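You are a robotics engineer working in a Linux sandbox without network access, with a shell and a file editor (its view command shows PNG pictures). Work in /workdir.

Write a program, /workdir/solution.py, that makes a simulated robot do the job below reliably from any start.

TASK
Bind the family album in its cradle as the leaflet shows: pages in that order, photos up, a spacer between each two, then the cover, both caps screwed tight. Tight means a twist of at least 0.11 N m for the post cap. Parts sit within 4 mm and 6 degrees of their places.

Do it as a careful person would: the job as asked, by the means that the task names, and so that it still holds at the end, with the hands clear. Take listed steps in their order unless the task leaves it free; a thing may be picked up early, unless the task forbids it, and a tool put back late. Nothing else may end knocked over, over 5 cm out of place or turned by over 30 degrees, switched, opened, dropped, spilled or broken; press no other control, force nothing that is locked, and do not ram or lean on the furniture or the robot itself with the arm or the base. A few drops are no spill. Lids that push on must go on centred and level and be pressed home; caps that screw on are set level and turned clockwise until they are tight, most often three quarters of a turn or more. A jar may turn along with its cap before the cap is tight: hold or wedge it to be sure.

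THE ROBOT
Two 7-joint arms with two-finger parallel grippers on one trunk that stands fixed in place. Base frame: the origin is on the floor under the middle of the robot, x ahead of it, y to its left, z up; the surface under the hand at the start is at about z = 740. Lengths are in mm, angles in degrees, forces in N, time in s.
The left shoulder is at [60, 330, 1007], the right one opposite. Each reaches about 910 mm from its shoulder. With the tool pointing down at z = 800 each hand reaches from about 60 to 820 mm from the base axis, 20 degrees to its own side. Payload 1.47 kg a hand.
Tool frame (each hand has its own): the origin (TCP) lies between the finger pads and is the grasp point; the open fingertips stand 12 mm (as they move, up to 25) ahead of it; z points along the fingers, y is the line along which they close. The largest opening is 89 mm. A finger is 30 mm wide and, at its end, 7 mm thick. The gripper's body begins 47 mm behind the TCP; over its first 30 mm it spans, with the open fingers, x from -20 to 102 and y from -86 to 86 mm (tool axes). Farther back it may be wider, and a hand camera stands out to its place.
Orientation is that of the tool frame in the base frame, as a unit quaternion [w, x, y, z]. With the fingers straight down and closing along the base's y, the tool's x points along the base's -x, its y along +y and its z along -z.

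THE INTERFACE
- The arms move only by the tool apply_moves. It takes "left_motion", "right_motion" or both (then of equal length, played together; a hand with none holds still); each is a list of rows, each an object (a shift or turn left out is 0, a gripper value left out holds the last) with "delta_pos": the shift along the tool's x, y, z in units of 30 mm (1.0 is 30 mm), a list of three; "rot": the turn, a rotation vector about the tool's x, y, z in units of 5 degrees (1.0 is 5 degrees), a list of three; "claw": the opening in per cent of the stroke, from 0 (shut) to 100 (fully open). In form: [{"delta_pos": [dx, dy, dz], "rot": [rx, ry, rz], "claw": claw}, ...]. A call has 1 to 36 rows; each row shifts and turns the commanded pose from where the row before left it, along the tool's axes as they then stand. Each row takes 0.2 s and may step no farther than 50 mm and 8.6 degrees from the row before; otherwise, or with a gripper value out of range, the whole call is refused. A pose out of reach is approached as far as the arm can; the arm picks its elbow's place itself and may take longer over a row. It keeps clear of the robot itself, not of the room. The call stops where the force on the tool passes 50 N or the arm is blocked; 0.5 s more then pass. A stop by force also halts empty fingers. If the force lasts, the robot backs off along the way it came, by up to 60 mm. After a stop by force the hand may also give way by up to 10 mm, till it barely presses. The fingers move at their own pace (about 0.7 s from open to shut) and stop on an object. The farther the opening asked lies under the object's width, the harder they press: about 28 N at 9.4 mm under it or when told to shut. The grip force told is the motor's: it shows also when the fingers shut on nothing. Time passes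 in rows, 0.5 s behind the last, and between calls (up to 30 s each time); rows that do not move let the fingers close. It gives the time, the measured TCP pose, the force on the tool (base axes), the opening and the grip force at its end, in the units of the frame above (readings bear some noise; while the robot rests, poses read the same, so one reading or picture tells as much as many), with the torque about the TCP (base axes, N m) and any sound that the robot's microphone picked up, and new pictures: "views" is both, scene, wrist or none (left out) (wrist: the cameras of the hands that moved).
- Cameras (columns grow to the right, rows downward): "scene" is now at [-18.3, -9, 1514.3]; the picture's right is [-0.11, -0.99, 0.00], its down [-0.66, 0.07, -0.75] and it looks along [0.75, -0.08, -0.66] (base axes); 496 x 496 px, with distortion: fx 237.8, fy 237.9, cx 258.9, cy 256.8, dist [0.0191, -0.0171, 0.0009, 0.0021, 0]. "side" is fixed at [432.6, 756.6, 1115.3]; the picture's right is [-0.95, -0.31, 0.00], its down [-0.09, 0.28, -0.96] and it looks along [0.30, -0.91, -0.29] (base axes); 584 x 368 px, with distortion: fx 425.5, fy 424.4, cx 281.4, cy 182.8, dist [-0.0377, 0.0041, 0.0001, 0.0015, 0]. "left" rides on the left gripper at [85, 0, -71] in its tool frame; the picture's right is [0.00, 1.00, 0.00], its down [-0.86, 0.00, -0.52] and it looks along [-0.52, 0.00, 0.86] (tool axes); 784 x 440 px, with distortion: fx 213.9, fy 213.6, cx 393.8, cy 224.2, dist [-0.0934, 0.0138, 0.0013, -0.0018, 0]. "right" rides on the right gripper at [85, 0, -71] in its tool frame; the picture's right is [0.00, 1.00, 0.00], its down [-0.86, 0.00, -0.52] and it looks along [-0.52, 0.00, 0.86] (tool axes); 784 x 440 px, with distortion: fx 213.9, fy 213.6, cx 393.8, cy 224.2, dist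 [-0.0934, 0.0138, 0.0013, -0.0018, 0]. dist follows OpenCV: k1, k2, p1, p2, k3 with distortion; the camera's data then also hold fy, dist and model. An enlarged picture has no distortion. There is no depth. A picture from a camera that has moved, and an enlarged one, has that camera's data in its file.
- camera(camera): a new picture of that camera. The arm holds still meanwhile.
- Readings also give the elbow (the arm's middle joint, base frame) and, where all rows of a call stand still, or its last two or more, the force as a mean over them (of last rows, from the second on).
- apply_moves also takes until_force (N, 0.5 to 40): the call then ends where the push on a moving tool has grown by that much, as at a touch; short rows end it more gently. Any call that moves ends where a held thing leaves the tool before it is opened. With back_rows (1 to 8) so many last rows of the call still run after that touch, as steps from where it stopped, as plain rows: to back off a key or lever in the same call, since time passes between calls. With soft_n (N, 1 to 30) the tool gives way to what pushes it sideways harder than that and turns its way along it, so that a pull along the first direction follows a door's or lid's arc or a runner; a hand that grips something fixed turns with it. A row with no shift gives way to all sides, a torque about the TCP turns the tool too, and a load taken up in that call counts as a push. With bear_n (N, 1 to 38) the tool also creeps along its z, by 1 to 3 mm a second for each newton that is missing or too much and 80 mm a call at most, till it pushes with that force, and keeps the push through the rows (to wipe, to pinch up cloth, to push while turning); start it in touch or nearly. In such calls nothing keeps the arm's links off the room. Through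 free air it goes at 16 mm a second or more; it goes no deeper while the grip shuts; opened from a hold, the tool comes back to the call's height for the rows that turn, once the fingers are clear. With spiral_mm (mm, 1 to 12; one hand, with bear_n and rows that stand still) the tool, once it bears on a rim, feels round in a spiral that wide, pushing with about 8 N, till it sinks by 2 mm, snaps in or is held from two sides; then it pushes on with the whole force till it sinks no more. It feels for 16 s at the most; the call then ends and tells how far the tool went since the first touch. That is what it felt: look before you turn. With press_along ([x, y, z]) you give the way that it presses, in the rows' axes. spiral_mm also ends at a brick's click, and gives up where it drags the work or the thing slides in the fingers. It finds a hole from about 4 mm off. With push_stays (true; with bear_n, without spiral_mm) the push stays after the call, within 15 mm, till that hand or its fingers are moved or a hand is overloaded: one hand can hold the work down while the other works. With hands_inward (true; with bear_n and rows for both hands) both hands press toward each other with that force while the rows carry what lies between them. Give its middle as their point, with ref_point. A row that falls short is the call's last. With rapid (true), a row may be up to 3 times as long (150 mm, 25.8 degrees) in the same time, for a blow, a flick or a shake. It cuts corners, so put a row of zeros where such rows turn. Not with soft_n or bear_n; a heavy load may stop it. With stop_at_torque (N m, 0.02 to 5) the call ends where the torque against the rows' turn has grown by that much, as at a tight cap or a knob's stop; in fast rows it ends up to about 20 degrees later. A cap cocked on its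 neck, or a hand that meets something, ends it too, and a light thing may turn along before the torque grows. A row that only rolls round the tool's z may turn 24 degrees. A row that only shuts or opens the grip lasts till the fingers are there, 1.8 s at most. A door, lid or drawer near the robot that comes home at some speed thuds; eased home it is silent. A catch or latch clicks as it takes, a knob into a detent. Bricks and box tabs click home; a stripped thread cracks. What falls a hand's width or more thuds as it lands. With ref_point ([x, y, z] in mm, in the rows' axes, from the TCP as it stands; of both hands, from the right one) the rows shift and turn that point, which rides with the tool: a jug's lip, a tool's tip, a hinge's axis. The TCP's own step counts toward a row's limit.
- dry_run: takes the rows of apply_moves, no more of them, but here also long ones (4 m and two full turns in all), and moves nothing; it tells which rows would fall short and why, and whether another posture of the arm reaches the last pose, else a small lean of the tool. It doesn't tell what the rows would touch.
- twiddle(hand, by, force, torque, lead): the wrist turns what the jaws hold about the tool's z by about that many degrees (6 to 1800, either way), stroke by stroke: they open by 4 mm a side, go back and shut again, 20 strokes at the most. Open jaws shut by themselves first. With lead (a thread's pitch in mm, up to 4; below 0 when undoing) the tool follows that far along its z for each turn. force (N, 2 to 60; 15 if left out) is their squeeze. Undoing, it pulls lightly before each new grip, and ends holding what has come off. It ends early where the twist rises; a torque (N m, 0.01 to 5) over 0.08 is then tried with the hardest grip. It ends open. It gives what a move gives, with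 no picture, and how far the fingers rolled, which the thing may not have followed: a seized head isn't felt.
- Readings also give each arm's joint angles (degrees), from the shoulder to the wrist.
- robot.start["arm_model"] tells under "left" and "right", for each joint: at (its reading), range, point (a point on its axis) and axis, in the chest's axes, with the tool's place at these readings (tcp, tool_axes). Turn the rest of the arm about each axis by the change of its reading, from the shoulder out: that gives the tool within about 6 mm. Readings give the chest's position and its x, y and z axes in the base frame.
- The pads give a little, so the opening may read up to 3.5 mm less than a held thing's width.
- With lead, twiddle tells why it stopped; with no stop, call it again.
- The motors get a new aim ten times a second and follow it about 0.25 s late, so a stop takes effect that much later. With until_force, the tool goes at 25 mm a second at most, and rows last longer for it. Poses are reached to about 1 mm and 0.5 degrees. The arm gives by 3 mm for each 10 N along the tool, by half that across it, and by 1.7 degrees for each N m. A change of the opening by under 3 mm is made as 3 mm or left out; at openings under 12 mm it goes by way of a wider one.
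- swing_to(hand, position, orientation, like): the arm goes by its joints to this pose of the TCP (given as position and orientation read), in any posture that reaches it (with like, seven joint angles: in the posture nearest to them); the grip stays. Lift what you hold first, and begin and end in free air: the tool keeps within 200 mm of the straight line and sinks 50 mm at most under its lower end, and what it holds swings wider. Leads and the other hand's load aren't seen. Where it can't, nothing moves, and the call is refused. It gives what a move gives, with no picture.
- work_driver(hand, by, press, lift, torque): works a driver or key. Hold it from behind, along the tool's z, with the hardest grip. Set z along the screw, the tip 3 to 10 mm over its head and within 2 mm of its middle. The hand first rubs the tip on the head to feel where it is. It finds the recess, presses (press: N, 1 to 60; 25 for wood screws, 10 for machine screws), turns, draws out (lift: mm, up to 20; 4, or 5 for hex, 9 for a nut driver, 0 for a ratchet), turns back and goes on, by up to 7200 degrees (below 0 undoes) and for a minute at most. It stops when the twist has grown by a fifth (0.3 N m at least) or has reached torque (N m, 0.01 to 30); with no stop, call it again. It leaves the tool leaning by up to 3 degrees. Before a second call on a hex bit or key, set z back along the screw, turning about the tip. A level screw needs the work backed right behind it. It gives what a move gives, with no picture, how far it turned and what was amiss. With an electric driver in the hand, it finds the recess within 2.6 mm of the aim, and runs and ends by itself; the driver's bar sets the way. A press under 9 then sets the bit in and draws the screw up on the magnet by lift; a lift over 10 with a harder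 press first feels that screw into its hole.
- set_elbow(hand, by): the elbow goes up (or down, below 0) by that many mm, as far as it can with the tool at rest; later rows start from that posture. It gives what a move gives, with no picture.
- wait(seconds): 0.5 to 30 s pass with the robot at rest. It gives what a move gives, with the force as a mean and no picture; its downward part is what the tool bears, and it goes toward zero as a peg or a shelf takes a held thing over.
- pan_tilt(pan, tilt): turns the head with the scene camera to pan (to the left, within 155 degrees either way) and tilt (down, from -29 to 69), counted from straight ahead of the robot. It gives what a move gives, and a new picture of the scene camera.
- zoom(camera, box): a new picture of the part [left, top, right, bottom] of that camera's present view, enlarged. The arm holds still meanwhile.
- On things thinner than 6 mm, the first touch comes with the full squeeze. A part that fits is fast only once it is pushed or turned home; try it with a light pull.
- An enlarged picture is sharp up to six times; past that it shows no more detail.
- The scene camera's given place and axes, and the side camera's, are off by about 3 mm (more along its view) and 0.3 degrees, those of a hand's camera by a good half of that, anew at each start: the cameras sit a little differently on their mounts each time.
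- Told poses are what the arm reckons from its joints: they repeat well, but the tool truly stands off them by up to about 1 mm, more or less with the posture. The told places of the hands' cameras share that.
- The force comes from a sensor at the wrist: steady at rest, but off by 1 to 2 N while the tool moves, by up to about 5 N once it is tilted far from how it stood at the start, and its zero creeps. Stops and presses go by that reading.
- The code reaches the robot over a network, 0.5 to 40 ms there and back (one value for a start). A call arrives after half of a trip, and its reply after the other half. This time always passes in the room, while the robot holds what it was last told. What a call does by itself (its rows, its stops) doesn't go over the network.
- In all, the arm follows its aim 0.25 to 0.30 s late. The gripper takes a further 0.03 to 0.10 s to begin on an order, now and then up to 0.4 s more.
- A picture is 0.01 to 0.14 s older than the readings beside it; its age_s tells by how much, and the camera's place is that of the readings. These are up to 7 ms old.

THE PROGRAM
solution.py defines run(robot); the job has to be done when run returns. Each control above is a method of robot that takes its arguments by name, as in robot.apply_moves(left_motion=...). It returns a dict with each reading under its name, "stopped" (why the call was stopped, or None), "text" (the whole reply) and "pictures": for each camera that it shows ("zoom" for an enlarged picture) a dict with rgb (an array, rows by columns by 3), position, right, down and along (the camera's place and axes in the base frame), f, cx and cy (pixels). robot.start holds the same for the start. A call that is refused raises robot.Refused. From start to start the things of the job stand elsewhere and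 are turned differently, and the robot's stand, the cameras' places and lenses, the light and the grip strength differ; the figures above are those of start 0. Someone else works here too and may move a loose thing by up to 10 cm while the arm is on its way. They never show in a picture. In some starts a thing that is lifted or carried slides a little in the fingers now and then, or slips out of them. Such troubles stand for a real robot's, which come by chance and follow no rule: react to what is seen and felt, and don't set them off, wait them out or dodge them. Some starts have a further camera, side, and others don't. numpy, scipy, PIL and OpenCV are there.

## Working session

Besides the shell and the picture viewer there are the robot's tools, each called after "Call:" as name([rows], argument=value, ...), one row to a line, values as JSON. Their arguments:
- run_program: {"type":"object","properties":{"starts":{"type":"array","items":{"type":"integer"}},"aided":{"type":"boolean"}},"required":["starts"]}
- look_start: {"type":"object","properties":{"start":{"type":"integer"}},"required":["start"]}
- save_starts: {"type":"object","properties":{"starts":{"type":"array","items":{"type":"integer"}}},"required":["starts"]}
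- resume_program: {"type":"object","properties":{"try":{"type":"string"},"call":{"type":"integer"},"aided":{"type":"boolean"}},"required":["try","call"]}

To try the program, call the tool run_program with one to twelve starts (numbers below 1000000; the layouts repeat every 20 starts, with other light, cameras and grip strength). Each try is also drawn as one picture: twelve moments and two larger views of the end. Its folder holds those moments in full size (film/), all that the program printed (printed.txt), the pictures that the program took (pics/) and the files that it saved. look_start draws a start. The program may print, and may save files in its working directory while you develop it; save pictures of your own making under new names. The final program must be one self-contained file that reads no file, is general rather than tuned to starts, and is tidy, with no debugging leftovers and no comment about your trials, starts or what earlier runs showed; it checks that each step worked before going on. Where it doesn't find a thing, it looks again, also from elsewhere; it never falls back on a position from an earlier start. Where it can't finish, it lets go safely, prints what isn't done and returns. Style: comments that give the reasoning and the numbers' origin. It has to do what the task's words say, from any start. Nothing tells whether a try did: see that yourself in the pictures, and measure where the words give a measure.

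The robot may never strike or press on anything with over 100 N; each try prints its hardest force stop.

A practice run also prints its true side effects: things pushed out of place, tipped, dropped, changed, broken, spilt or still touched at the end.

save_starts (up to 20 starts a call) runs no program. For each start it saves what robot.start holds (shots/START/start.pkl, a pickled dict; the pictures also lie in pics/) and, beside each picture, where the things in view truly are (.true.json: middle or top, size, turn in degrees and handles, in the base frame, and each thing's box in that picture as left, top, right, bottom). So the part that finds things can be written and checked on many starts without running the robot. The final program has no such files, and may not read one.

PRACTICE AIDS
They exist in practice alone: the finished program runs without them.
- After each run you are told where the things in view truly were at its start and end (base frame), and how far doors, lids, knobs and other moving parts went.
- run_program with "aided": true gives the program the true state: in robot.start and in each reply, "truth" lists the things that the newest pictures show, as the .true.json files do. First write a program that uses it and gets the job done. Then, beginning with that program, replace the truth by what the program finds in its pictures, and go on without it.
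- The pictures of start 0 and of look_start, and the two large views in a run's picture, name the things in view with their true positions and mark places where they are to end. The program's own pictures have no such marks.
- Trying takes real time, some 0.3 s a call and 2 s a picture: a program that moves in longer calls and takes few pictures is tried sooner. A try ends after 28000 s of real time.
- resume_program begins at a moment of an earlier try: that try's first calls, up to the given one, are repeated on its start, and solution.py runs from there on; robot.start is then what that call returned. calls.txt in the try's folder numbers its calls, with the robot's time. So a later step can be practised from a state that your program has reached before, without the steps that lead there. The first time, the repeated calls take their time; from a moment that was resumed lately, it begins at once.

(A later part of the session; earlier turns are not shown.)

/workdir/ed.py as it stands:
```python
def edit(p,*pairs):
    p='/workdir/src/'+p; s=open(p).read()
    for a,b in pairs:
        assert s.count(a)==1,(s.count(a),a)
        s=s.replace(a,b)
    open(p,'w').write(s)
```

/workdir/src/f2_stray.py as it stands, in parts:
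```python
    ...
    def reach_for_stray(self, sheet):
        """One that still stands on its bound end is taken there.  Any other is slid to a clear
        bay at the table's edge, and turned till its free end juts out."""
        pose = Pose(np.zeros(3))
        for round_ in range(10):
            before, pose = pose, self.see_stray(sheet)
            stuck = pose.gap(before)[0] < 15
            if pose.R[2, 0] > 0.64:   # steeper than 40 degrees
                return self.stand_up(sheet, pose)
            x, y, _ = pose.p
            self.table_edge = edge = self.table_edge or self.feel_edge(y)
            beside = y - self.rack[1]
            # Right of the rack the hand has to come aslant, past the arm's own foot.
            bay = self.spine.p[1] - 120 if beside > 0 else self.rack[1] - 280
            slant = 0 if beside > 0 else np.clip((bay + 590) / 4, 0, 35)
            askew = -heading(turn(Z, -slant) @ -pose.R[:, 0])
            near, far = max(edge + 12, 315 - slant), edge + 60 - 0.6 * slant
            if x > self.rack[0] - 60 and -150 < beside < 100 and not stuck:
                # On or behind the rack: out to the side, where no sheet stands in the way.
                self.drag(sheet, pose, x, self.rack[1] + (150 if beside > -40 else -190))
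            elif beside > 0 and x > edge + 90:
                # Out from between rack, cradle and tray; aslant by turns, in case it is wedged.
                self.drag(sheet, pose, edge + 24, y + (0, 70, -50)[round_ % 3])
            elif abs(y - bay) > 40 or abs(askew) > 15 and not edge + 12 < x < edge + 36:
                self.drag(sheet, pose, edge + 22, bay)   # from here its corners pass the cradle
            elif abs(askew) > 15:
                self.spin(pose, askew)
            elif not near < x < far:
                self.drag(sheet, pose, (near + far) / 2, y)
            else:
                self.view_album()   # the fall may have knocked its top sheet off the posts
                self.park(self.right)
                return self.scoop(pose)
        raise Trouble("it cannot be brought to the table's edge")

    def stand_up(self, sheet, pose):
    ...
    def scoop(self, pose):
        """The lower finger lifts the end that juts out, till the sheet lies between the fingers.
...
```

```bash
cd /workdir && grep -n "class Sheet" -A32 src/d_things.py; cat src/g_small.py; cat final.sh
```

```text
    # ------------------------------------------------------------ spacers and caps

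    def support(self, point):
        """The height of what lies under a point: the album, the tray's floor or the table."""
        x, y, _ = self.spine.inverse() @ point
        if abs(x) < 70 and -168 < y < 20:
            return self.stack_top
        if np.abs((self.tray.inverse() @ point)[:2]).max() < 100:
            return TRAY_FLOOR
        return TABLE

    def lookouts(self):
        """Where to look for a small part: the tray, then the table all round.  After
        trouble the album comes first, since nothing may be left lying on it."""
        album = self.spine.at_height(self.stack_top) @ [0, -50, 0]
        if self.again:
            yield album
        yield self.tray.p
        for view in itertools.islice(self.overviews(), 2):
            self.tray = self.see_tray(view) or self.tray
            yield self.tray.p
        for x, y in ((-130, 120), (-130, 330), (60, 420), (60, 140), (-130, -80)):
            yield np.array([album[0] + x, album[1] + y, TABLE])

    def find_parts(self, finder):
        """Look down with the left hand, spot by spot, till the finder sees parts."""
        hand = self.left
        if self.again:
            self.view_album()
        self.park(self.right)
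        for spot in self.lookouts():
            lookout = overhead(hand, spot, 260)
            if hand.aim.R[2, 2] > -0.6:
                self.park(hand)
            hand.rise(lookout.p[2])
            hand.move(lookout, width=STROKE)
            view = self.cell.look("left", spot, 170)
            found = finder(view, spot)
            if found:
                if np.linalg.norm((found[0].p - self.tray.p)[:2]) < 200:
                    tray = locate(view, TRAY, self.tray, 100, 30, 4, (4, 4, 0, 0, 0, 3), pale_wood)
                    self.tray = tray or self.tray
                return found
        raise Trouble("it cannot be found")

    def roomiest(self, grasps, width, held, others):
        """Of grasps in their order of liking, the first that keeps 3 mm off the tray's rim
        and rails and off other parts; after trouble, farther."""
        rim = [(-97, s, 97, s) for s in (-97, 97)] + [(s, -97, s, 97) for s in (-97, 97)]
        rails = [(x, -94, x, 94) for x in RAILS]
        obstacles = rods(self.tray, 3, *rim) + rods(self.tray, 4, *rails) + others
        enough = 3 + self.again
        return max(grasps, key=lambda grasp: min(room(grasp, width, held, obstacles), enough))

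    def pick(self, part, grasp, width, least_depth):
        """Take a small part with the left hand; tells how deep its fingers got."""
        hand = self.left
        hand.move(grasp.shifted(14 * Z), speed=80)
        if hand.move(grasp, until_force=4):
            hand.move(hand.aim.shifted(3 * Z), hand.aim.shifted(0.3 * Z))
        depth = part.p[2] - (hand.pose @ [[-15, 0, TIP], [15, 0, TIP]])[:, 2].min()
        DBG(depth)
        if depth < least_depth:
            raise Trouble("the fingers met something beside it")
        hand.grip(0)
        self.check_hold(hand, width)
        hand.load, hand.way_back = hand.pose.inverse() @ part, [hand.aim]
        hand.carry(hand.aim.shifted(25 * Z), speed=60)
        hand.rise(POST_TIP + 60)
        hand.way_back.append(hand.aim)
        self.check_hold(hand, width)
        return depth

    def see_spacers(self, view, spot):
        """Grey bars; their holes tell them from the fingers and from shadows."""
        found, guess = [], Pose(spot + SPACER * Z)
        for score, pose in scan(view, STRIP, guess, 170, 2.5, spread(90, 2.5), GREY, count=6):
            pose, share = refine(view, STRIP, pose, (3, 3, 6, 0, 0, 3), 5, GREY)
            DBG(score, share, pose, scan(view, HOLES, pose, 2, 0.7)[0][0])
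            if score > 0.35 and share > 0.75 and scan(view, HOLES, pose, 2, 0.7)[0][0] > 0.56:
                found.append(Pose(pose.p, turn(Z, (heading(pose.R[:, 0]) + 90) % 180 - 90)))
        return found

    def take_spacer(self):
        """Across its width, at a lean with which the hand also reaches the posts."""
        hand = self.left
        strip, *others = self.find_parts(self.see_spacers)
        others = [rod for other in others for rod in rods(other, SPACER_WIDTH / 2, (-58, 0, 58, 0))]

        def grasp(lean, shift=0):
            """Deep between the tray's rails, or else down to whatever it lies on."""
            point = strip @ [shift, 0, 0]
            point[2] = max(point[2] - SPACER - 7.5, self.support(point) + 0.3)
            return pinch(point, heading(strip.R[:, 0]), lean)

        def over_posts(lean):
            return pinch(self.spine.p + 15 * Z, heading(self.spine.R[:, 0]), lean)

        lean = hand.least_lean(grasp, over_posts)
        hand.move(grasp(lean).shifted([-20, 0, 45]), width=36)
        view = self.cell.look("left", strip @ STRIP.rim, 20)
        strip = locate(view, HOLED_STRIP, strip, 12, 4, 1.5, (3, 3, 5, 0, 4, 3), GREY, least=0.35)
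        if strip is None:
            raise Trouble("it has moved")
        on_rails = np.abs((strip @ PAIR)[:, 2] - RAIL_TOP - SPACER).max() < 2.5
        if on_rails:
            strip = upright(strip, RAIL_TOP + SPACER)
        grasps = [grasp(lean, shift) for shift in sorted(spread(24, 3), key=abs)]
        best = self.roomiest(grasps, 36, SPACER_WIDTH, others)
        if self.pick(strip, best, SPACER_WIDTH, 1.5) > 6:
            if on_rails:
                self.vacant = self.tray.inverse() @ strip
        elif self.vacant is not None:
            place = self.tray @ Pose([RAILS.mean(), self.vacant.p[1], SPACER]) @ hand.load.inverse()
            hand.way_back = [place, place.shifted(12 * Z), place.at_height(hand.aim.p[2])]
            raise Trouble("it is held by the very tips; it goes on the rails for a deeper grip")

    def see_held_spacer(self, reach):
        """The pads fix it across its width; it may lie anywhere along and between them."""
        hand = self.left
        guess = hand.pose @ hand.load
        view = self.cell.look("left", guess @ STRIP.rim, 12)
        found = locate(view, HOLED_STRIP, guess, (reach, 2), 0, 1, (3, 1, 3, 0, 4, 1),
                       GREY, guess.R, 0.3)
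        if found is None:
            raise Trouble("it cannot be seen in the hand")
        hand.load = hand.pose.inverse() @ found

    def add_spacer(self):
        """Lower a spacer well over the posts and let it slide down the rest."""
        hand = self.left

        def place(z, x=0, y=0):
            return self.spine.at_height(z + SPACER) @ Pose([x, y, 0]) @ hand.load.inverse()

        if self.let_go:
            self.let_go = False   # if this second look fails too, it is taken up again
            hand.move(overhead(hand, self.spine.p, 200), width=STROKE)
        else:
            self.take_spacer()
            lookout = place(POST_TIP + 30, -60, 24)
            hand.carry(lookout)
            self.see_posts("left", 12)
            self.see_held_spacer(10)
            self.line_up(place, lambda: self.see_held_spacer(5))
            # The fingertips stand up to 8 mm below it.
            hand.move(place(self.stack_top + 9), speed=15, until_force=3)
            if hand.pose.p[2] > place(POST_TIP - 2).p[2]:
                raise Trouble("it does not go over the posts")
            self.check_hold(hand, SPACER_WIDTH)
            hand.load, self.let_go = None, True
            hand.grip(SPACER_WIDTH + 5)
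            hand.move(hand.aim.shifted(30 * Z), speed=80)
            hand.move(lookout.shifted(-14 * Y), width=60)
        self.check_stack(hand, STRIP, SPACER, GREY)

    def see_caps(self, view, spot):
        """Brass discs, but for those that are on their posts already."""
        found, guess = [], Pose(spot).at_height(self.support(spot) + CAP_HEIGHT)
        taken = self.spine @ PAIR[self.capped]
        for score, pose in scan(view, CAP, guess, 170, 2.5, tint=BRASS, count=4, apart=17):
            pose, share = refine(view, CAP, pose, (3, 3, 0, 0, 0, 0), 4, BRASS)
            eye, ray = view.pose.p, pose.p - view.pose.p
            # On the cover it would lie higher, and so nearer to the camera.
            for z in (self.stack_top, TRAY_FLOOR, TABLE):
                point = eye + ray * (z + CAP_HEIGHT - eye[2]) / ray[2]
                if self.support(point) >= z:
                    break
            DBG(score, share, point)
            bound = any(np.linalg.norm((post - point)[:2]) < 12 for post in taken)
            if score > 0.45 and share > 0.65 and not bound:
                found.append(Pose(point))
        return found

    def see_cap_face(self, guess, reach):
        view = self.cell.look("left", guess.p, reach + 16)
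        cap = locate(view, CAP, guess, reach, 0, 1, (2, 2, 0, 0, 0, 0), BRASS)
        if cap is None:
            raise Trouble("it is not where it was")
        return refine(view, CAP_FACE, cap, (1, 1, 0, 0, 0, 0), 1, BRASS)[0]

    def turning_lean(self, post):
        """The least lean with which the left hand can make a quarter turn on this post."""
        facing = self.left.azimuth(post)
        return self.left.least_lean(lambda lean: pinch(post, facing - 45, lean, 8),
                                    lambda lean: pinch(post, facing + 45, lean, 8))

    def find_upright_cap(self):
        """A cap that stands bore down, and the other one as an obstacle.  From above, one
        that has fallen shows its bore or its oblong side; it is tipped on till it stands."""
        hand = self.left
        for _ in range(6):
            cap, *others = self.find_parts(self.see_caps)
            others = [rod for other in others for rod in rods(other, CAP_WIDTH / 2, (0, 0, 0, 0))]
            hand.move(overhead(hand, cap.p, 200))
            view = self.cell.look("left", cap.p, 30)
            round_, face = scan(view, CAP, cap, 8, 0.7, tint=BRASS)[0]
            oblong, side = scan(view, CAP_SIDE, cap, 8, 1, spread(90, 5), BRASS)[0]
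            bore = scan(view, BORE, face, 1, 0.5)[0][0]
            DBG(round_, oblong, bore, face, side)
            if max(round_, oblong) < 0.4:
                raise Trouble("it has moved")
            if oblong > round_:
                self.tumble(side, (0, 180, 90, -90), others, lying=True)
            elif bore > 0.45:
                self.tumble(Pose(face.p, self.tray.R), sorted(spread(90, 15), key=abs), others)
            else:
                return face, others
        raise Trouble("it does not come to stand bore down")

    def tumble(self, cap, ways, others, lying=False):
        """Take a cap, tip it forward by 75 degrees (its balance is at 61) and set it down on
        the tray's free floor.  One that lies wedged is taken by its faces and only moved there."""
        hand = self.left
        foot = cap.at_height(self.support(cap.p) + 0.5).p
        facing = hand.azimuth(foot)
        ways = [way for way in np.add(ways, heading(cap.R[:, 0]))
                if level(way) @ level(facing) > -0.5]

        def grasp(way, ahead):
            lean = hand.least_lean(lambda lean: pinch(foot, way, lean, ahead), least=-10)
            return pinch(foot, way, lean, ahead)

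        best = self.roomiest([grasp(way, ahead) for way in ways for ahead in (6, 12, 0, -12)],
                             32, CAP_HEIGHT if lying else CAP_WIDTH, others)
        hand.move(best.shifted(50 * Z), width=32)
        by_faces = lying and abs(best.R[:, 1] @ cap.R[:, 0]) > 0.7
        self.pick(cap, best, CAP_HEIGHT if by_faces else CAP_WIDTH, 6)
        middle = best.inverse() @ (foot + ((CAP_WIDTH if lying else CAP_HEIGHT) / 2 - 0.5) * Z)
        spots = self.tray.at_height(TRAY_FLOOR + 11.5) @ [[-52, y, 0] for y in (0, 45, -45)]
        spot = max(spots, key=lambda spot: min(clearance(spot, others), 50))
        along = heading(self.tray.R[:, 0])
        tipped = downward(along + 90) if by_faces else downward(along, 65)
        place = Pose(spot - tipped @ middle, tipped)
        hand.carry(place.shifted(80 * Z), place.shifted(25 * Z))
        hand.move(place, until_force=3)
        hand.load = None
        hand.grip(hand.width + 8)
        hand.move(hand.aim.shifted(45 * Z), pinch(spot + 130 * Z, along, 10), speed=120)
        self.park(hand)

    def take_cap(self, post):
        """The cap sits 8 mm behind the fingers' middle, where there is room for that."""
        hand = self.left
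        cap, others = self.find_upright_cap()
        in_tray = self.support(cap.p) == TRAY_FLOOR
        along = heading(self.tray.R[:, 0]) if in_tray else hand.azimuth(cap.p)

        def grasp(lean, way=0, ahead=8):
            return pinch(cap.p - (CAP_HEIGHT - 3) * Z, along + way, lean, ahead)

        def best():
            return self.roomiest([grasp(lean, way, ahead) for way in sorted(spread(90, 15), key=abs)
                                  for ahead in (8, 11, 0, -8, -11)], 32, CAP_WIDTH, others)

        lean = max(self.turning_lean(post), hand.least_lean(grasp))
        hand.move(best().shifted(40 * Z - 10 * level(along)), width=32)
        cap = self.see_cap_face(cap, 8)
        grasp = best()
        self.pick(Pose(cap.p, turn(Z, heading(grasp.R[:, 0]))), grasp, CAP_WIDTH, 5)

    def see_held_cap(self):
        """It can only slide down between the pads, which its bearing from the camera shows."""
        hand = self.left
        guess = hand.pose @ hand.load
        found = locate(self.cell.look("left", guess.p, 22), CAP_FACE, guess, (6, 1.5), 0, 0.7,
                       (0, 1, 2, 0, 0, 0), None, guess.R[:, ::-1], 0.4)
        if found is None or (hand.pose.inverse() @ found.p)[2] > TIP - 1:
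            raise Trouble("it has slid in the fingers")
        hand.load = hand.pose.inverse() @ found

    def set_cap(self, index):
        """The cap's bore takes the post from about 1 mm off and then sinks by 2.5 to 4.5 mm.
        A first touch beside the bore tells the tip's height; then feel for the bore."""
        hand = self.left
        facing = turn(Z, hand.azimuth(self.spine @ PAIR[index]))

        def place(z, off):
            post = Pose(self.spine @ PAIR[index] + facing @ off, facing)
            return post.at_height(z + CAP_HEIGHT) @ hand.load.inverse()

        def touch(off):
            """Where the cap's top comes to rest."""
            above = place(POST_TIP + 3, off)
            hand.move(hand.aim.at_height(above.p[2] + 1), above, speed=60)
            hand.move(place(POST_TIP - 7, off), speed=10, until_force=2.5)
            self.see_held_cap()
            return (hand.pose @ hand.load).p

        hand.carry(place(POST_TIP + 25, -50 * X))
        self.see_posts("left", 8, PAIR[index:index + 1])
        self.see_held_cap()
        hand.move(place(POST_TIP + 12, 5.5 * Y))
        on_tip = touch(5.5 * Y)[2]   # off toward a pad, where the push cannot tilt it
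        high = on_tip - POST_TIP - CAP_HEIGHT
        DBG(high)
        if abs(high) > 3:
            self.riding = np.sign(PAIR[index, 0]) * (high > 0)
            raise Trouble(f"its post was felt {high:+.0f} mm off the right height")
        rings = [radius * level(way) for radius in (1.3, 2.4)
                 for way in (180, 0, 120, 300, 60, 240)]
        for off in [0 * X] + rings:
            cap = touch(off - 0.6 * X)   # the view from beyond the post errs about so much
            DBG(off, on_tip - cap[2], cap - self.spine @ PAIR[index])
            if 1.5 < on_tip - cap[2] < 6:
                hand.load, self.let_go = None, True
                return cap
        raise Trouble("it does not go on its post")

    def add_cap(self, index):
        """Set a cap on the near (0) or the far (1) post and screw it tight."""
        hand = self.left
        post = self.spine @ PAIR[index]
        if self.let_go:
            self.let_go = False   # unless it is still there, it has to be fetched again
            self.view_album()
            self.park(self.right)
            top = (self.spine @ Pose(PAIR[index])).at_height(SHOULDER + CAP_HEIGHT + 1.5)
            hand.move(overhead(hand, top.p, 200), width=CAP_WIDTH + 8)
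            axis, self.let_go = self.see_cap_face(top, 5).p, True
            hand.move(pinch(axis + 10 * Z, hand.azimuth(post), self.turning_lean(post), 8))
        else:
            if self.riding:
                side, self.riding = self.riding, 0
                self.push_off_fence(side)
            self.take_cap(post)
            axis = self.set_cap(index)
        self.tighten(axis)
        self.capped.append(index)
        hand.move(hand.aim.shifted(40 * Z), speed=80)

    def tighten(self, axis):
        """Turn clockwise, stroke by stroke, till the twist passes 0.125 N m (the task's 0.11
        and a margin for the sensor) twice running; a single stop may be a catch in the thread."""
        hand = self.left
        facing, lean = hand.azimuth(axis), self.turning_lean(Pose(axis).at_height(POST_TIP).p)
        axis = Pose(axis).at_height(self.stack_top + 3.5).p

        def stroke(start, end):
            ways = np.linspace(start, end, int(abs(end - start) / 8) + 2)
            return [pinch(axis, facing + way, lean, 8) for way in ways]

        def way():
            return (heading(hand.aim.R[:, 0]) - facing + 180) % 360 - 180

        half = 60 if max(hand.stretch(pose) for pose in stroke(60, -60)) < EASY_STRETCH + 5 else 45
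        stopped = False
        for _ in range(30):   # the thread takes a good four turns
            hand.grip(CAP_WIDTH + 8)
            hand.move(*stroke(way(), half), spin=43)
            hand.grip(0)
            self.check_hold(hand, CAP_WIDTH)
            before = stopped
            stopped = hand.move(*stroke(half, -half)[1:], spin=43, stop_at_torque=0.125)
            DBG(_, stopped, way(), hand.read("ft_force"))
            if before and stopped and way() > half - 35:
                # The pads slide at 0.14 to 0.2 N m, so a last short pull cannot overdo it.
                hand.move(*stroke(way(), way() - 25)[1:], spin=43)
                hand.grip(CAP_WIDTH + 8)
                return
        raise Trouble("it does not get tight")


def run(robot):
    job = Job(robot)
    steps = [("reading the leaflet and finding the album", job.get_ready),
             ("page 1", job.add_sheet)]
    for page in (2, 3, 4):
        steps += [(f"spacer {page - 1}", job.add_spacer), (f"page {page}", job.add_sheet)]
    # The far cap comes first: the hand reaches over the near post to turn it.
    steps += [("the cover", job.add_sheet), ("squaring the album in its cradle", job.square_up),
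              ("the far cap", lambda: job.add_cap(1)), ("the near cap", lambda: job.add_cap(0)),
              ("the last check of the album's place", job.square_up)]
    while steps and job.attempt(*steps[0]):
        steps.pop(0)
    job.clear()
    print("Not done: " + "; ".join(name for name, _ in steps) if steps else "The album is bound.")
cat src/a_geom.py src/b_robot.py src/c_see.py src/d_things.py src/e_holds.py src/f_job.py src/f2_stray.py src/g_small.py | grep -v '^ *DBG(' > solution.py
python -c "import ast;ast.parse(open('solution.py').read())"; wc solution.py; grep -n 'DBG\|_sys' solution.py
```

```bash
cd /workdir && grep -n "class Sheet" -A22 src/*.py; tail -n 30 runs/103*/printed.txt 2>/dev/null | head -60; ls runs | tail -12
```

```text
src/e_holds.py:97:class Sheet:
src/e_holds.py-98-    """A page or the cover."""
src/e_holds.py-99-
src/e_holds.py-100-    def __init__(self, name, colour, thickness):
src/e_holds.py-101-        self.name, self.colour, self.thickness = name, colour, thickness
src/e_holds.py-102-        self.shades = [tinted(colour, 0.8, 0.27),
src/e_holds.py-103-                       tinted([min(colour[0] + 0.4, 5.5), *(0.4 * colour[1:])], 0.5, 0.2)]
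src/e_holds.py-104-        self.pose = None      # in the rack
src/e_holds.py-105-        self.lost_at = None   # about where it is, once it has slipped out of a hand
src/e_holds.py-106-
src/e_holds.py-107-    def tint(self, image):
src/e_holds.py-108-        """Its colour on the leaflet, or that colour washed out by strong light."""
src/e_holds.py-109-        return np.maximum(*(shade(image) for shade in self.shades))
--
src/e_job.py:68:class Sheet:
src/e_job.py-69-    def __init__(self, name, colour, thickness):
src/e_job.py-70-        self.name, self.thickness = name, thickness
src/e_job.py-71-        self.tint = tinted(colour, 0.7, 0.22)
src/e_job.py-72-        self.near_tint = tinted(colour, 1.0, 0.3)   # a hand's camera has a cast of its own
src/e_job.py-73-        self.pose = None                            # in the rack
src/e_job.py-74-
src/e_job.py-75-
src/e_job.py-76-# ---------------------------------------------------------------- the job
src/e_job.py-77-
src/e_job.py-78-class Job:
src/e_job.py-79-    def __init__(self, robot):
src/e_job.py-80-        self.cell = Cell(robot)
src/e_job.py-81-        self.left, self.right = self.cell.left, self.cell.right
src/e_job.py-82-        self.sheets = []          # those still in the rack
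src/e_job.py-83-        self.spine = None         # the posts' frame
src/e_job.py-84-        self.stack_top = BACK_TOP
src/e_job.py-85-        self.tray = None          # where its middle was last seen
src/e_job.py-86-
src/e_job.py-87-    # ------------------------------------------------------------ finding
src/e_job.py-88-
src/e_job.py-89-    def park(self, hand):
src/e_job.py-90-        """Out to the side, where the arm is in the way of neither the other nor the head."""
--
src/e_job_old.py:68:class Sheet:
src/e_job_old.py-69-    def __init__(self, name, colour, thickness):
src/e_job_old.py-70-        self.name, self.thickness = name, thickness
src/e_job_old.py-71-        self.tint = tinted(colour, 0.7, 0.22)
src/e_job_old.py-72-        self.near_tint = tinted(colour, 1.0, 0.3)   # a hand's camera has a cast of its own
src/e_job_old.py-73-        self.pose = None                            # in the rack
src/e_job_old.py-74-
src/e_job_old.py-75-
src/e_job_old.py-76-# ---------------------------------------------------------------- the job
src/e_job_old.py-77-
src/e_job_old.py-78-class Job:
src/e_job_old.py-79-    def __init__(self, robot):
src/e_job_old.py-80-        self.cell = Cell(robot)
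src/e_job_old.py-81-        self.left, self.right = self.cell.left, self.cell.right
src/e_job_old.py-82-        self.sheets = []          # those still in the rack
src/e_job_old.py-83-        self.spine = None         # the posts' frame
src/e_job_old.py-84-        self.stack_top = BACK_TOP
src/e_job_old.py-85-        self.tray = None          # where its middle was last seen
src/e_job_old.py-86-
src/e_job_old.py-87-    # ------------------------------------------------------------ finding
src/e_job_old.py-88-
src/e_job_old.py-89-    def park(self, hand):
src/e_job_old.py-90-        """Out to the side, where the arm is in the way of neither the other nor the head."""
==> runs/103_start525/printed.txt <==
plan {3: 1.320213906854665}
page 4: the right hand did not get to [ 496.  -59. 1131.]: DROPPED 3 at 1.32
page 4: it has fallen and cannot be seen
page 4: it is not where it was seen
LAID

==> runs/103_start531/printed.txt <==
plan {3: 1.7912988068671178}
page 4: the right hand did not get to [ 491.  -59. 1131.]: DROPPED 3 at 1.79
LAID

==> runs/103_start543/printed.txt <==
plan {4: 1.2411911463812761}
page 2: the right hand did not get to [ 574. -202.  978.]: stopped in row 5 (right hand): the held thing left 
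page 2: the left hand did not get to [ 509.   37. 1010.]: stopped in row 5 (left hand): the held thing left th
the cover: the right hand did not get to [ 490.  -59. 1131.]: DROPPED 4 at 1.24
LAID

==> runs/103_start547/printed.txt <==
plan {0: 0.6034056517750552}
page 1: the right hand did not get to [ 605. -218. 1147.]: DROPPED 0 at 0.60
LAID

==> runs/103_start548/printed.txt <==
plan {0: 1.3890835663402858}
page 1: the right hand did not get to [ 500.  -59. 1131.]: DROPPED 0 at 1.39
LAID

==> runs/103_start549/printed.txt <==
plan {2: 1.1881024478481965}
page 3: the right hand did not get to [ 489.  -59. 1131.]: DROPPED 2 at 1.19
page 3: the right hand did not get to [249. -48. 753.]: 6 mm and 0 degrees short
LAID

==> runs/103_start550/printed.txt <==
plan {3: 1.6319456890449129}
page 4: the right hand did not get to [ 490.  -59. 1131.]: DROPPED 3 at 1.63
page 4: it has fallen and cannot be seen

==> runs/103_start551/printed.txt <==
plan {2: 1.68069740925885}
page 3: the right hand did not get to [ 491.  -59. 1131.]: DROPPED 2 at 1.68
page 3: it is not where it was seen
page 3: it cannot be brought to the table's edge

==> runs/103_start552/printed.txt <==
plan {4: 0.630259291140086}
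the cover: the right hand did not get to [ 616. -274. 1147.]: DROPPED 4 at 0.63
LAID

==> runs/103_start553/printed.txt <==
plan {0: 1.2787815075931297}
page 1: the right hand did not get to [ 500.  -59. 1132.]: DROPPED 0 at 1.28
page 1: it has fallen and cannot be seen
102_start545
102_start546
103_start525
103_start531
103_start543
103_start547
103_start548
103_start549
103_start550
103_start551
103_start552
103_start553
```

```bash
cd /workdir && cp -r src bak/src_103 && python - <<'E'
from ed import edit
edit('e_holds.py',("""        self.lost_at = None   # about where it is, once it has slipped out of a hand
""","""        self.lost_at = None   # about where it is, once it has slipped out of a hand
        self.slides = 0       # how often it has been slid over the table since
"""))
edit('f2_stray.py',("""        for round_ in range(10):
            before""","""        while sheet.slides <= 12:   # a free sheet needs fewer; a wedged one only shoves things
            before"""),
("""[round_ % 3])""","""[sheet.slides % 3])"""),
("""                return self.scoop(pose)
""","""                return self.scoop(pose)
            sheet.slides += 1
"""))
E
sh final.sh; python lint.py; awk 'length>100' solution.py; cp solution.py bak/solution_104_clean.py
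```

```text
 1925 12076 95387 solution.py
blank runs []
```

```bash
cd /workdir && sed -n 1,520p solution.py
```

```text
"""Bind the family album: four pages with spacers between them, the cover, two caps.

The colours on the leaflet give the order of the sheets.  The right hand lifts each one
out of the rack from above and passes it to the left hand, which lays it over the posts
from the robot's side (the rack leaves no room for a level right hand).  The right hand's
camera lines holes and posts up meanwhile.  The left hand sets the spacers and the caps
under its own camera.

Things are found by fitting their outlines to pictures, first from the head and again
from close by just before each grip, since they may be moved at any time.  Every step
ends with a check.  After any trouble the hands put back what they hold and the step
begins afresh with a new look; what has fallen on the table is taken up there.

Lengths are in mm and angles in degrees, in the base frame unless said otherwise.
"""
import copy
import itertools
from contextlib import suppress

import cv2
import numpy as np
from scipy.optimize import linear_sum_assignment
from scipy.spatial.transform import Rotation

X, Y, Z = np.eye(3)


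class Trouble(Exception):
    """A step did not work."""


class Refusal(Trouble):
    """The robot would not do a call, and nothing moved."""


# ---------------------------------------------------------------- geometry

def unit(v):
    return v / np.linalg.norm(v, axis=-1, keepdims=True)


def turn(axis, degrees):
    return Rotation.from_rotvec(unit(np.asarray(axis, float)) * np.radians(degrees)).as_matrix()


def heading(v):
    """A vector's direction on the map: 0 ahead of the robot, 90 to its left."""
    return np.degrees(np.arctan2(v[1], v[0]))


def level(degrees):
    """The level unit vector with this heading."""
    return turn(Z, degrees) @ X


def axes(x, z):
    return np.column_stack([x, np.cross(z, x), z])


class Pose:
    """A place and an orientation.  `a @ b` chains poses or maps points."""

    def __init__(self, p, R=np.eye(3)):
        self.p, self.R = np.array(p, float), np.array(R, float)

    def __matmul__(self, other):
        if isinstance(other, Pose):
            return Pose(self.p + self.R @ other.p, self.R @ other.R)
        return np.asarray(other, float) @ self.R.T + self.p

    def inverse(self):
        return Pose(-self.R.T @ self.p, self.R.T)

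    def shifted(self, by):
        return Pose(self.p + by, self.R)

    def at_height(self, z):
        return Pose([self.p[0], self.p[1], z], self.R)

    def backed(self, by):
        """Moved back along its own z."""
        return self.shifted(-by * self.R[:, 2])

    def turned(self, axis, degrees, about=None):
        about = self.p if about is None else about
        R = turn(axis, degrees)
        return Pose(about + R @ (self.p - about), R @ self.R)

    def twist_to(self, other):
        """The rotation vector (degrees, own axes) that leads to the other orientation."""
        return Rotation.from_matrix(self.R.T @ other.R).as_rotvec(degrees=True)

    def toward(self, other, share):
        """This share of the straight way to the other pose."""
        R = Rotation.from_rotvec(self.twist_to(other) * share, degrees=True).as_matrix()
        return Pose(self.p + (other.p - self.p) * share, self.R @ R)

    def gap(self, other):
        """The distance and the angle to the other pose."""
        return np.linalg.norm(other.p - self.p), np.linalg.norm(self.twist_to(other))


def downward(camera_heading, lean=0):
    """Fingers down, the camera on the given side, the tips swung that way by `lean`."""
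    x = level(camera_heading)
    return turn(np.cross(x, Z), lean) @ axes(x, -Z)


# ---------------------------------------------------------------- the robot

# Link lengths, read off robot.start["arm_model"] with all joints at zero: (along, across).
UPPER_ARM, FOREARM, WRIST = (293.0, 52.5), (342.5, 77.5), (247.0, 76.0)
FULL_STRETCH = 645   # shoulder to wrist; the straight arm spans 648.8
EASY_STRETCH = 628   # up to here the elbow is bent enough to follow rows well
STROKE = 89.0        # the largest opening
TIP = 24.0           # nearly shut fingertips stand this far ahead of the TCP
ROW_TIME = 0.2
LENS = np.array([85.0, 0, -71])   # a hand's camera in the tool frame; it looks 31 degrees inward


class Hand:
    """One arm with its gripper.  Rows are relative, so it keeps the commanded pose."""

    def __init__(self, cell, name):
        self.cell, self.name = cell, name
        self.side = 1 if name == "right" else -1
        model = cell.state["arm_model"][name]
        self.low, self.high = np.array(model["range"]).T
        self.shoulder = np.array(cell.state["chest position"]) + model["point"][0]
        self.aim = self.pose
        self.mount_error = np.zeros(3)   # of its camera, in the tool's axes
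        self.load = None                 # the pose of what it holds, in the tool frame
        self.way_back = []               # the poses passed since that was taken

    def read(self, what):
        return np.array(self.cell.state[f"{self.name}_{what}"], float)

    @property
    def pose(self):
        w, x, y, z = self.read("orientation")
        return Pose(self.read("position"), Rotation.from_quat([x, y, z, w]).as_matrix())

    @property
    def width(self):
        return float(self.read("width"))

    @property
    def holds(self):
        """The thinnest part keeps the fingers 2 mm apart."""
        return self.load is not None and self.width > 1

    def stretch(self, pose):
        """The least distance from shoulder to wrist with which a pose can be held."""
        d = pose.backed(WRIST[0]).p - self.shoulder
        along = d @ pose.R[:, 2]
        return np.hypot(along, np.sqrt(d @ d - along ** 2) - WRIST[1])

    def least_lean(self, *pose_makers, least=0):
        """The least lean with which all these poses (functions of it) are in easy reach."""
        leans = range(least, 37, 2)
        stretch = [max(self.stretch(make(lean)) for make in pose_makers) for lean in leans]
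        return leans[np.argmin(np.maximum(stretch, EASY_STRETCH))]

    def azimuth(self, point):
        """The heading from the shoulder: with its camera on that side a hand reaches farthest."""
        return heading(point - self.shoulder)

    def postures(self, pose):
        """All joint sets that reach a pose, with elbow and wrist places.

        The last joint fixes the wrist.  The forearm then has to be square to the sixth
        axis and at a known angle to the line from the shoulder, which leaves two ways.
        """
        def dot(a, b):
            return (a * b).sum(-1, keepdims=True)

        def angle(a, b, about):
            return np.arctan2(dot(np.cross(a, b), about), dot(a, b))

        x, y, z = pose.R.T
        q7 = np.radians(np.arange(-174, 175, 1.0))[:, None]
        c, s = np.cos(q7 * self.side), np.sin(q7 * self.side)
        x6, y6 = s * y - c * x, -s * x - c * y
        wrist = pose.p - WRIST[0] * z + WRIST[1] * x6
        span = np.linalg.norm(wrist - self.shoulder, axis=1, keepdims=True)
        line = (wrist - self.shoulder) / span
        upper, fore = np.hypot(*UPPER_ARM), np.hypot(*FOREARM)
        found = []
        with np.errstate(invalid="ignore"):
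            cone = (np.arccos((fore ** 2 + span ** 2 - upper ** 2) / (2 * fore * span))
                    + np.arctan2(FOREARM[1], FOREARM[0]))
            a, b = dot(line, z), dot(line, x6)
            for way, flip in itertools.product((1, -1), repeat=2):
                q6 = -np.arctan2(b, a) - way * np.arccos(np.cos(cone) / np.hypot(a, b))
                z5 = np.cos(q6) * z - np.sin(q6) * x6
                x4 = np.cos(cone) * unit(z5 - dot(z5, line) * line) - np.sin(cone) * line
                y4 = np.cross(z5, x4)
                elbow = wrist - FOREARM[0] * z5 + FOREARM[1] * x4
                up = unit(elbow - self.shoulder)
                z3 = (UPPER_ARM[0] * up - UPPER_ARM[1] * np.cross(y4, up)) / upper
                q1 = np.arctan2(flip * z3[:, 1:2], flip * z3[:, :1])
                y2 = np.hstack([-np.sin(q1), np.cos(q1), 0 * q1])
                q = np.degrees(np.hstack([
                    self.side * q1, flip * np.arccos(z3[:, 2:]), self.side * angle(y2, y4, z3),
                    angle(z3, z5, y4) % (2 * np.pi), self.side * angle(y4, y6, z5),
                    (q6 + np.pi) % (2 * np.pi) - np.pi, q7]))
                found.append(np.hstack([q, elbow])[((q > self.low) & (q < self.high)).all(1)])
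        found = np.vstack(found)
        return found[:, :7], found[:, 7:]

    def swing_once(self, pose, then=None):
        """Go by the joints, into the plainest posture for this pose or for one to follow:
        elbow up, joints off their ends."""
        q, elbow = self.postures(then or pose)
        if not len(q):
            raise Trouble(f"the {self.name} hand cannot reach {pose.p.round()}")
        room = np.minimum(q - self.low, self.high - q).min(1)
        # A sixth joint below zero would hang the wrist under a level tool.
        merit = np.minimum(room, 45) + elbow[:, 2] / 5 - np.abs(q[:, 2]) / 4 - 200 * (q[:, 5] < 10)
        x, y, z, w = Rotation.from_matrix(pose.R).as_quat()
        reply = self.cell.call("swing_to", hand=self.name, position=pose.p.tolist(),
                               orientation=[w, x, y, z], like=q[np.argmax(merit)].tolist())
        self.arrive(pose, reply["stopped"])

    def swing(self, pose, then=None):
        """A swing that would stray too far is refused: then untwist the arm and come nearer."""
        for _ in range(3):
            with suppress(Refusal):
                return self.swing_once(pose, then)
            with suppress(Trouble):
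                self.swing_once(self.aim)
            way = (pose.p - self.aim.p) * [1, 1, 0]
            self.move(self.aim.shifted(way * 90 / max(np.linalg.norm(way), 90)))
        self.swing_once(pose)

    def move(self, *poses, speed=200, spin=40, width=None, goes=2, **stops):
        """Go straight through the poses (mm/s, degrees/s).  With a stop condition,
        tell whether it was met; any other stop is trouble.  Close to the trunk the
        arm may end a little short while its elbow comes round, and gets a second go."""
        rows, last = [], self.aim
        for goal in poses:
            far, round_ = last.gap(goal)
            count = max(1, int(np.ceil(max(far / speed, round_ / spin) / ROW_TIME - 0.01)))
            start = last
            for i in range(count):
                # The robot takes rows to a tenth of a mm and degree; the rest goes into the next.
                step = start.toward(goal, (i + 1) / count)
                shift, twist = (last.inverse() @ step.p).round(1), last.twist_to(step).round(1)
                last = last @ Pose(shift, Rotation.from_rotvec(twist, degrees=True).as_matrix())
                row = {"delta_pos": (shift / 30).tolist(), "rot": (twist / 5).tolist()}
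                if width is not None:
                    row["claw"] = min(100, 100 * width / STROKE)
                rows.append((row, last))
        for first in range(0, len(rows), 36):
            part = rows[first:first + 36]
            motion = {f"{self.name}_motion": [row for row, _ in part]}
            stopped = self.cell.call("apply_moves", **motion, **stops)["stopped"]
            if "bear_n" in stops or stops and "asked" in (stopped or ""):
                self.aim = self.pose
                return True
            self.arrive(part[-1][1], stopped, 1 if stops else goes)
        return False

    def arrive(self, goal, stopped, goes=1):
        """Poses are reached to 1 mm and half a degree; six times that means the arm is short."""
        far, round_ = self.pose.gap(goal)
        if stopped or far > 6 or round_ > 3:
            self.aim = self.pose
            if stopped or far > 40 or goes == 1:
                raise Trouble(f"the {self.name} hand did not get to {goal.p.round()}: "
                              f"{stopped or f'{far:.0f} mm and {round_:.0f} degrees short'}")
            self.move(goal, speed=50, spin=20, goes=goes - 1)
        else:
            self.aim = goal

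    def raise_elbow(self):
        """Rows may leave the elbow thrown inward, in the other arm's way."""
        with suppress(Refusal):
            self.cell.call("set_elbow", hand=self.name, by=200)

    def grip(self, width):
        self.move(self.aim, width=width)

    def carry(self, *poses, **pace):
        """Move, and note the way for putting the load back."""
        self.move(*poses, **pace)
        self.way_back += poses

    def put_back(self):
        """Go back the way it came, and feel for the end."""
        place, *way = self.way_back
        self.rise(way[-1].p[2] if way else 0)
        self.move(*way[::-1], speed=100, spin=30)
        self.move(place, until_force=3)
        self.load = None

    def within_reach(self, pose):
        """The pose drawn in toward the shoulder as far as the reach asks for."""
        for _ in range(30):
            if self.stretch(pose) > EASY_STRETCH:
                pose = pose.shifted(-10 * level(self.azimuth(pose.p)))
        return pose

    def rise(self, z):
        """Go up to this height at least."""
        try:
            self.move(self.within_reach(self.aim.at_height(max(z, self.aim.p[2]))))
        except Trouble:
            # Close to the trunk the arm may stop a little short, which is high enough.
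            if self.pose.p[2] < z - 50:
                raise


def tones(rgb):
    """Brightness and two colour ratios, as logarithms: contrasts then hold in any light."""
    r, g, b = np.moveaxis(np.log(rgb.astype(np.float32) + 16), -1, 0)
    return np.dstack([(r + g + b) / 3, r - g, g - b])


class View:
    """A picture with its camera's geometry."""

    def __init__(self, picture, camera):
        self.rgb, self.camera = picture["rgb"], camera
        self.tones = tones(self.rgb)
        self.pose = Pose(picture["position"],
                         np.column_stack([picture[k] for k in ("right", "down", "along")]))
        self.f = np.array([picture["f"], picture.get("fy", picture["f"])])
        self.centre = np.array([picture["cx"], picture["cy"]])
        self.dist = picture.get("dist")

    def project(self, points):
        q = (np.asarray(points, float) - self.pose.p) @ self.pose.R
        xy = q[..., :2] / np.maximum(q[..., 2:], 1)
        if self.dist is not None:
            # Only used to aim a zoom, so the radial terms are enough.
            r2 = np.minimum((xy ** 2).sum(-1, keepdims=True), 5)
            xy = xy * (1 + self.dist[0] * r2 + self.dist[1] * r2 ** 2)
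        return self.centre + self.f * xy

    def scale(self, point):
        """Pixels to the mm at a point."""
        return self.f[0] / max((point - self.pose.p) @ self.pose.R[:, 2], 1)


class Cell:
    """The robot with its latest readings and its cameras."""

    def __init__(self, robot):
        self.robot, self.state = robot, dict(robot.start)
        self.knocks = 0   # how often a hand has run into something
        self.left, self.right = Hand(self, "left"), Hand(self, "right")
        self.hands = {"left": self.left, "right": self.right}
        self.cameras = {name: View(shot, name) for name, shot in robot.start["pictures"].items()}
        self.mounts = {name: hand.pose.inverse() @ self.cameras[name].pose
                       for name, hand in self.hands.items()}

    def call(self, control, **arguments):
        try:
            reply = getattr(self.robot, control)(**arguments)
        except self.robot.Refused as why:
            raise Refusal(f"{control} was refused: {why}") from None
        self.state.update(reply)
        self.knocks += "passed its limit" in (reply.get("stopped") or "")
        return reply

    def turn_head(self, point):
        d = point - self.cameras["scene"].pose.p
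        tilt = np.degrees(np.arctan2(-d[2], np.hypot(d[0], d[1])))
        reply = self.call("pan_tilt", pan=float(heading(d)), tilt=float(min(tilt, 68)))
        self.cameras["scene"] = View(reply["pictures"]["scene"], "scene")

    def look(self, camera, points, margin):
        """An enlarged picture that holds the points and a margin round them."""
        whole = self.cameras[camera]
        if camera in self.hands:
            whole.pose = self.hands[camera].pose @ self.mounts[camera]
        ring = margin * np.array([level(a) for a in range(0, 360, 45)])
        pixels = whole.project((np.reshape(points, (-1, 1, 3)) + ring).reshape(-1, 3))
        size = np.array(whole.rgb.shape[1::-1])
        low, high = np.clip(pixels.min(0), 0, size), np.clip(pixels.max(0), 0, size)
        half = np.maximum(high - low, size / 6) / 2   # pictures are sharp up to six times
        middle = np.clip((low + high) / 2, half, size - half)
        box = np.round([*(middle - half), *(middle + half)]).astype(int).tolist()
        view = View(self.call("zoom", camera=camera, box=box)["pictures"]["zoom"], camera)
        if camera in self.hands:
            hand = self.hands[camera]
            view.pose = view.pose.shifted(hand.pose.R @ hand.mount_error)
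        return view


# ---------------------------------------------------------------- outlines in pictures

class Outline:
    """Points on the rim of a flat face (z = 0), their outward directions, and the
    thickness of what lies under the face.  `shade` weighs brightness against colour:
    it is low for things whose glints and lit walls would draw false rims."""

    def __init__(self, *parts, thickness=0.0, shade=1.0):
        self.rim, self.out = (np.vstack(column) for column in zip(*parts))
        self.thickness, self.shade = thickness, shade

    def silhouette(self, view, pose):
        """Where a wall faces the camera, its foot stands out instead of the rim."""
        eye = pose.inverse() @ view.pose.p
        facing = ((eye - self.rim) * self.out).sum(1) > 0
        return self.rim - self.thickness * np.outer(facing == (eye[2] > 0), Z)


def edge(start, end, count):
    """A straight rim with the inside on its left."""
    start, end = np.array([*start, 0.0]), np.array([*end, 0.0])
    share = (np.arange(count)[:, None] + 0.5) / count
    return start + share * (end - start), np.tile(np.cross(unit(end - start), Z), (count, 1))


def box(x, y, counts):
    """The rim of an oblong with these half sides."""
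    corners = [(-x, -y), (x, -y), (x, y), (-x, y), (-x, -y)]
    return [edge(corners[i], corners[i + 1], counts[i % 2]) for i in range(4)]


def ring(x, y, radius, count):
    """A round rim; a radius below zero makes it a hole's."""
    out = np.array([level(a) for a in np.arange(count) * 360 / count])
    return np.array([x, y, 0]) + radius * out, out


def spread(most, step):
    """Even steps to both sides of zero."""
    count = np.ceil(most / step)
    return np.arange(-count, count + 1) * step


def scan(view, outline, pose, reach, step, turns=(0,), tint=None, plane=np.eye(3),
         count=1, apart=20):
    """Try an outline at all shifts and turns within a plane.  Gives the best (score, pose)
    pairs; the score, 0 to 1, is the contrast across the rim where the inside has the tint.

    A step of a fifth in the tones counts half.  So a thing in plain view scores over 0.5,
    and callers ask for less where part of the rim is hidden or lies on its own colour."""
    scale = view.scale(pose.p)
    image = cv2.GaussianBlur(view.tones, (0, 0), max(0.6, 0.3 * step * scale))
    likeness = np.ones(image.shape[:2]) if tint is None else tint(image)
    image = np.dstack([image, likeness]).astype(np.float32)
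    lens = np.array([[view.f[0], 0, view.centre[0]], [0, view.f[1], view.centre[1]], [0, 0, 1]])
    half = np.ceil(np.ones(2) * reach / step).astype(int)
    first = -step * plane[:, :2] @ half
    weights = np.array([[outline.shade ** 2, 1.0, 1, 0]])

    def seen(point):
        """The picture at this point of the outline, for every shift."""
        grid = np.column_stack([step * plane[:, :2], point + first - view.pose.p])
        return cv2.warpPerspective(image, lens @ view.pose.R.T @ grid, tuple(2 * half + 1),
                                   flags=cv2.INTER_LINEAR | cv2.WARP_INVERSE_MAP,
                                   borderMode=cv2.BORDER_REPLICATE)

    scores = np.zeros((len(turns), *(2 * half[::-1] + 1)), np.float32)
    for k, angle in enumerate(turns):
        turned = pose.turned(plane[:, 2], angle)
        rim, out = turned @ outline.silhouette(view, turned), outline.out @ turned.R.T
        across = unit(np.cross(rim - view.pose.p, np.cross(turned.R[:, 2], out)))
        across *= np.sign((across * out).sum(1, keepdims=True)) * max(step, 1.5 / scale)
        for inner, outer in zip(rim - across, rim + across):
            inside = seen(inner)
            contrast = cv2.transform((inside - seen(outer)) ** 2, weights)
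            scores[k] += inside[..., 3] * contrast / (contrast + 0.04) / len(rim)
    best, found = scores.max(0), []
    rows, columns = np.indices(best.shape)
    for _ in range(count):
        row, column = np.unravel_index(np.argmax(best), best.shape)
        turned = pose.turned(plane[:, 2], turns[np.argmax(scores[:, row, column])])
        found.append((float(best[row, column]),
                      turned.shifted(first + step * plane[:, :2] @ [column, row])))
        best[np.hypot(rows - row, columns - column) * step < apart] = 0
    return found


def refine(view, outline, pose, slack, band, tint=None):
    """Pull an outline onto the edges that lie within `band` mm of it.  `slack` tells how
    far it may go along and about its own axes (mm, degrees; 0 fixes).  Gives the pose
    and the share of the rim that has an edge."""
    image = cv2.GaussianBlur(view.tones, (0, 0), 0.8)
    scale = view.scale(pose.p)
    slack, amount = np.array(slack, float), np.zeros(6)

    def placed(amount):
        x = amount * slack
        return pose @ Pose(x[:3], Rotation.from_rotvec(x[3:], degrees=True).as_matrix())

    for window in np.geomspace(max(band * scale, 2), 1.5, 8):
        now = placed(amount)
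        rim = outline.silhouette(view, now)
        pixels = view.project(now @ rim)
        along, out = (view.project(now @ (rim + 0.1 * way)) - pixels
                      for way in (np.cross(Z, outline.out), outline.out))
        normal = unit(along[:, ::-1] * [1, -1])
        normal *= np.sign((normal * out).sum(1, keepdims=True))
        offsets = np.arange(-2 * window - 3, 2 * window + 3, 0.25)
        line = (pixels[:, None] + offsets[:, None] * normal[:, None]).astype(np.float32)
        profile = cv2.remap(image, line, None, cv2.INTER_CUBIC, borderMode=cv2.BORDER_REPLICATE)
        change = profile[:, 12:-8] - profile[:, 8:-12]   # over one pixel
        slope = np.linalg.norm(change * [outline.shade, 1, 1], axis=2)
        offsets = offsets[10:-10]
        peak = (slope >= np.roll(slope, 1, 1)) & (slope >= np.roll(slope, -1, 1))
        peak[:, [0, -1]] = False
        # Faint edges count little; so do far ones, and those with another colour inside.
        merit = peak * slope / (slope + 0.03) * np.exp(-0.5 * (offsets / window) ** 2)
        likeness = 1 if tint is None else 0.2 + 0.8 * tint(profile[:, :-20])
        best = np.argmax(merit * likeness, axis=1)
        miss, weight = offsets[best], (merit * likeness).max(1) ** 2
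        # One least-squares step; going the whole slack costs as much as missing by a pixel.
        moves = np.column_stack([
            ((view.project(placed(amount + 1e-3 * e) @ rim) - pixels) * normal).sum(1) / 1e-3
            for e in np.eye(6)])
        amount += np.linalg.solve(moves.T @ (weight[:, None] * moves) + np.eye(6),
                                  moves.T @ (weight * miss) - amount)
    return placed(amount), float((merit.max(1) > 0.3).mean())
```

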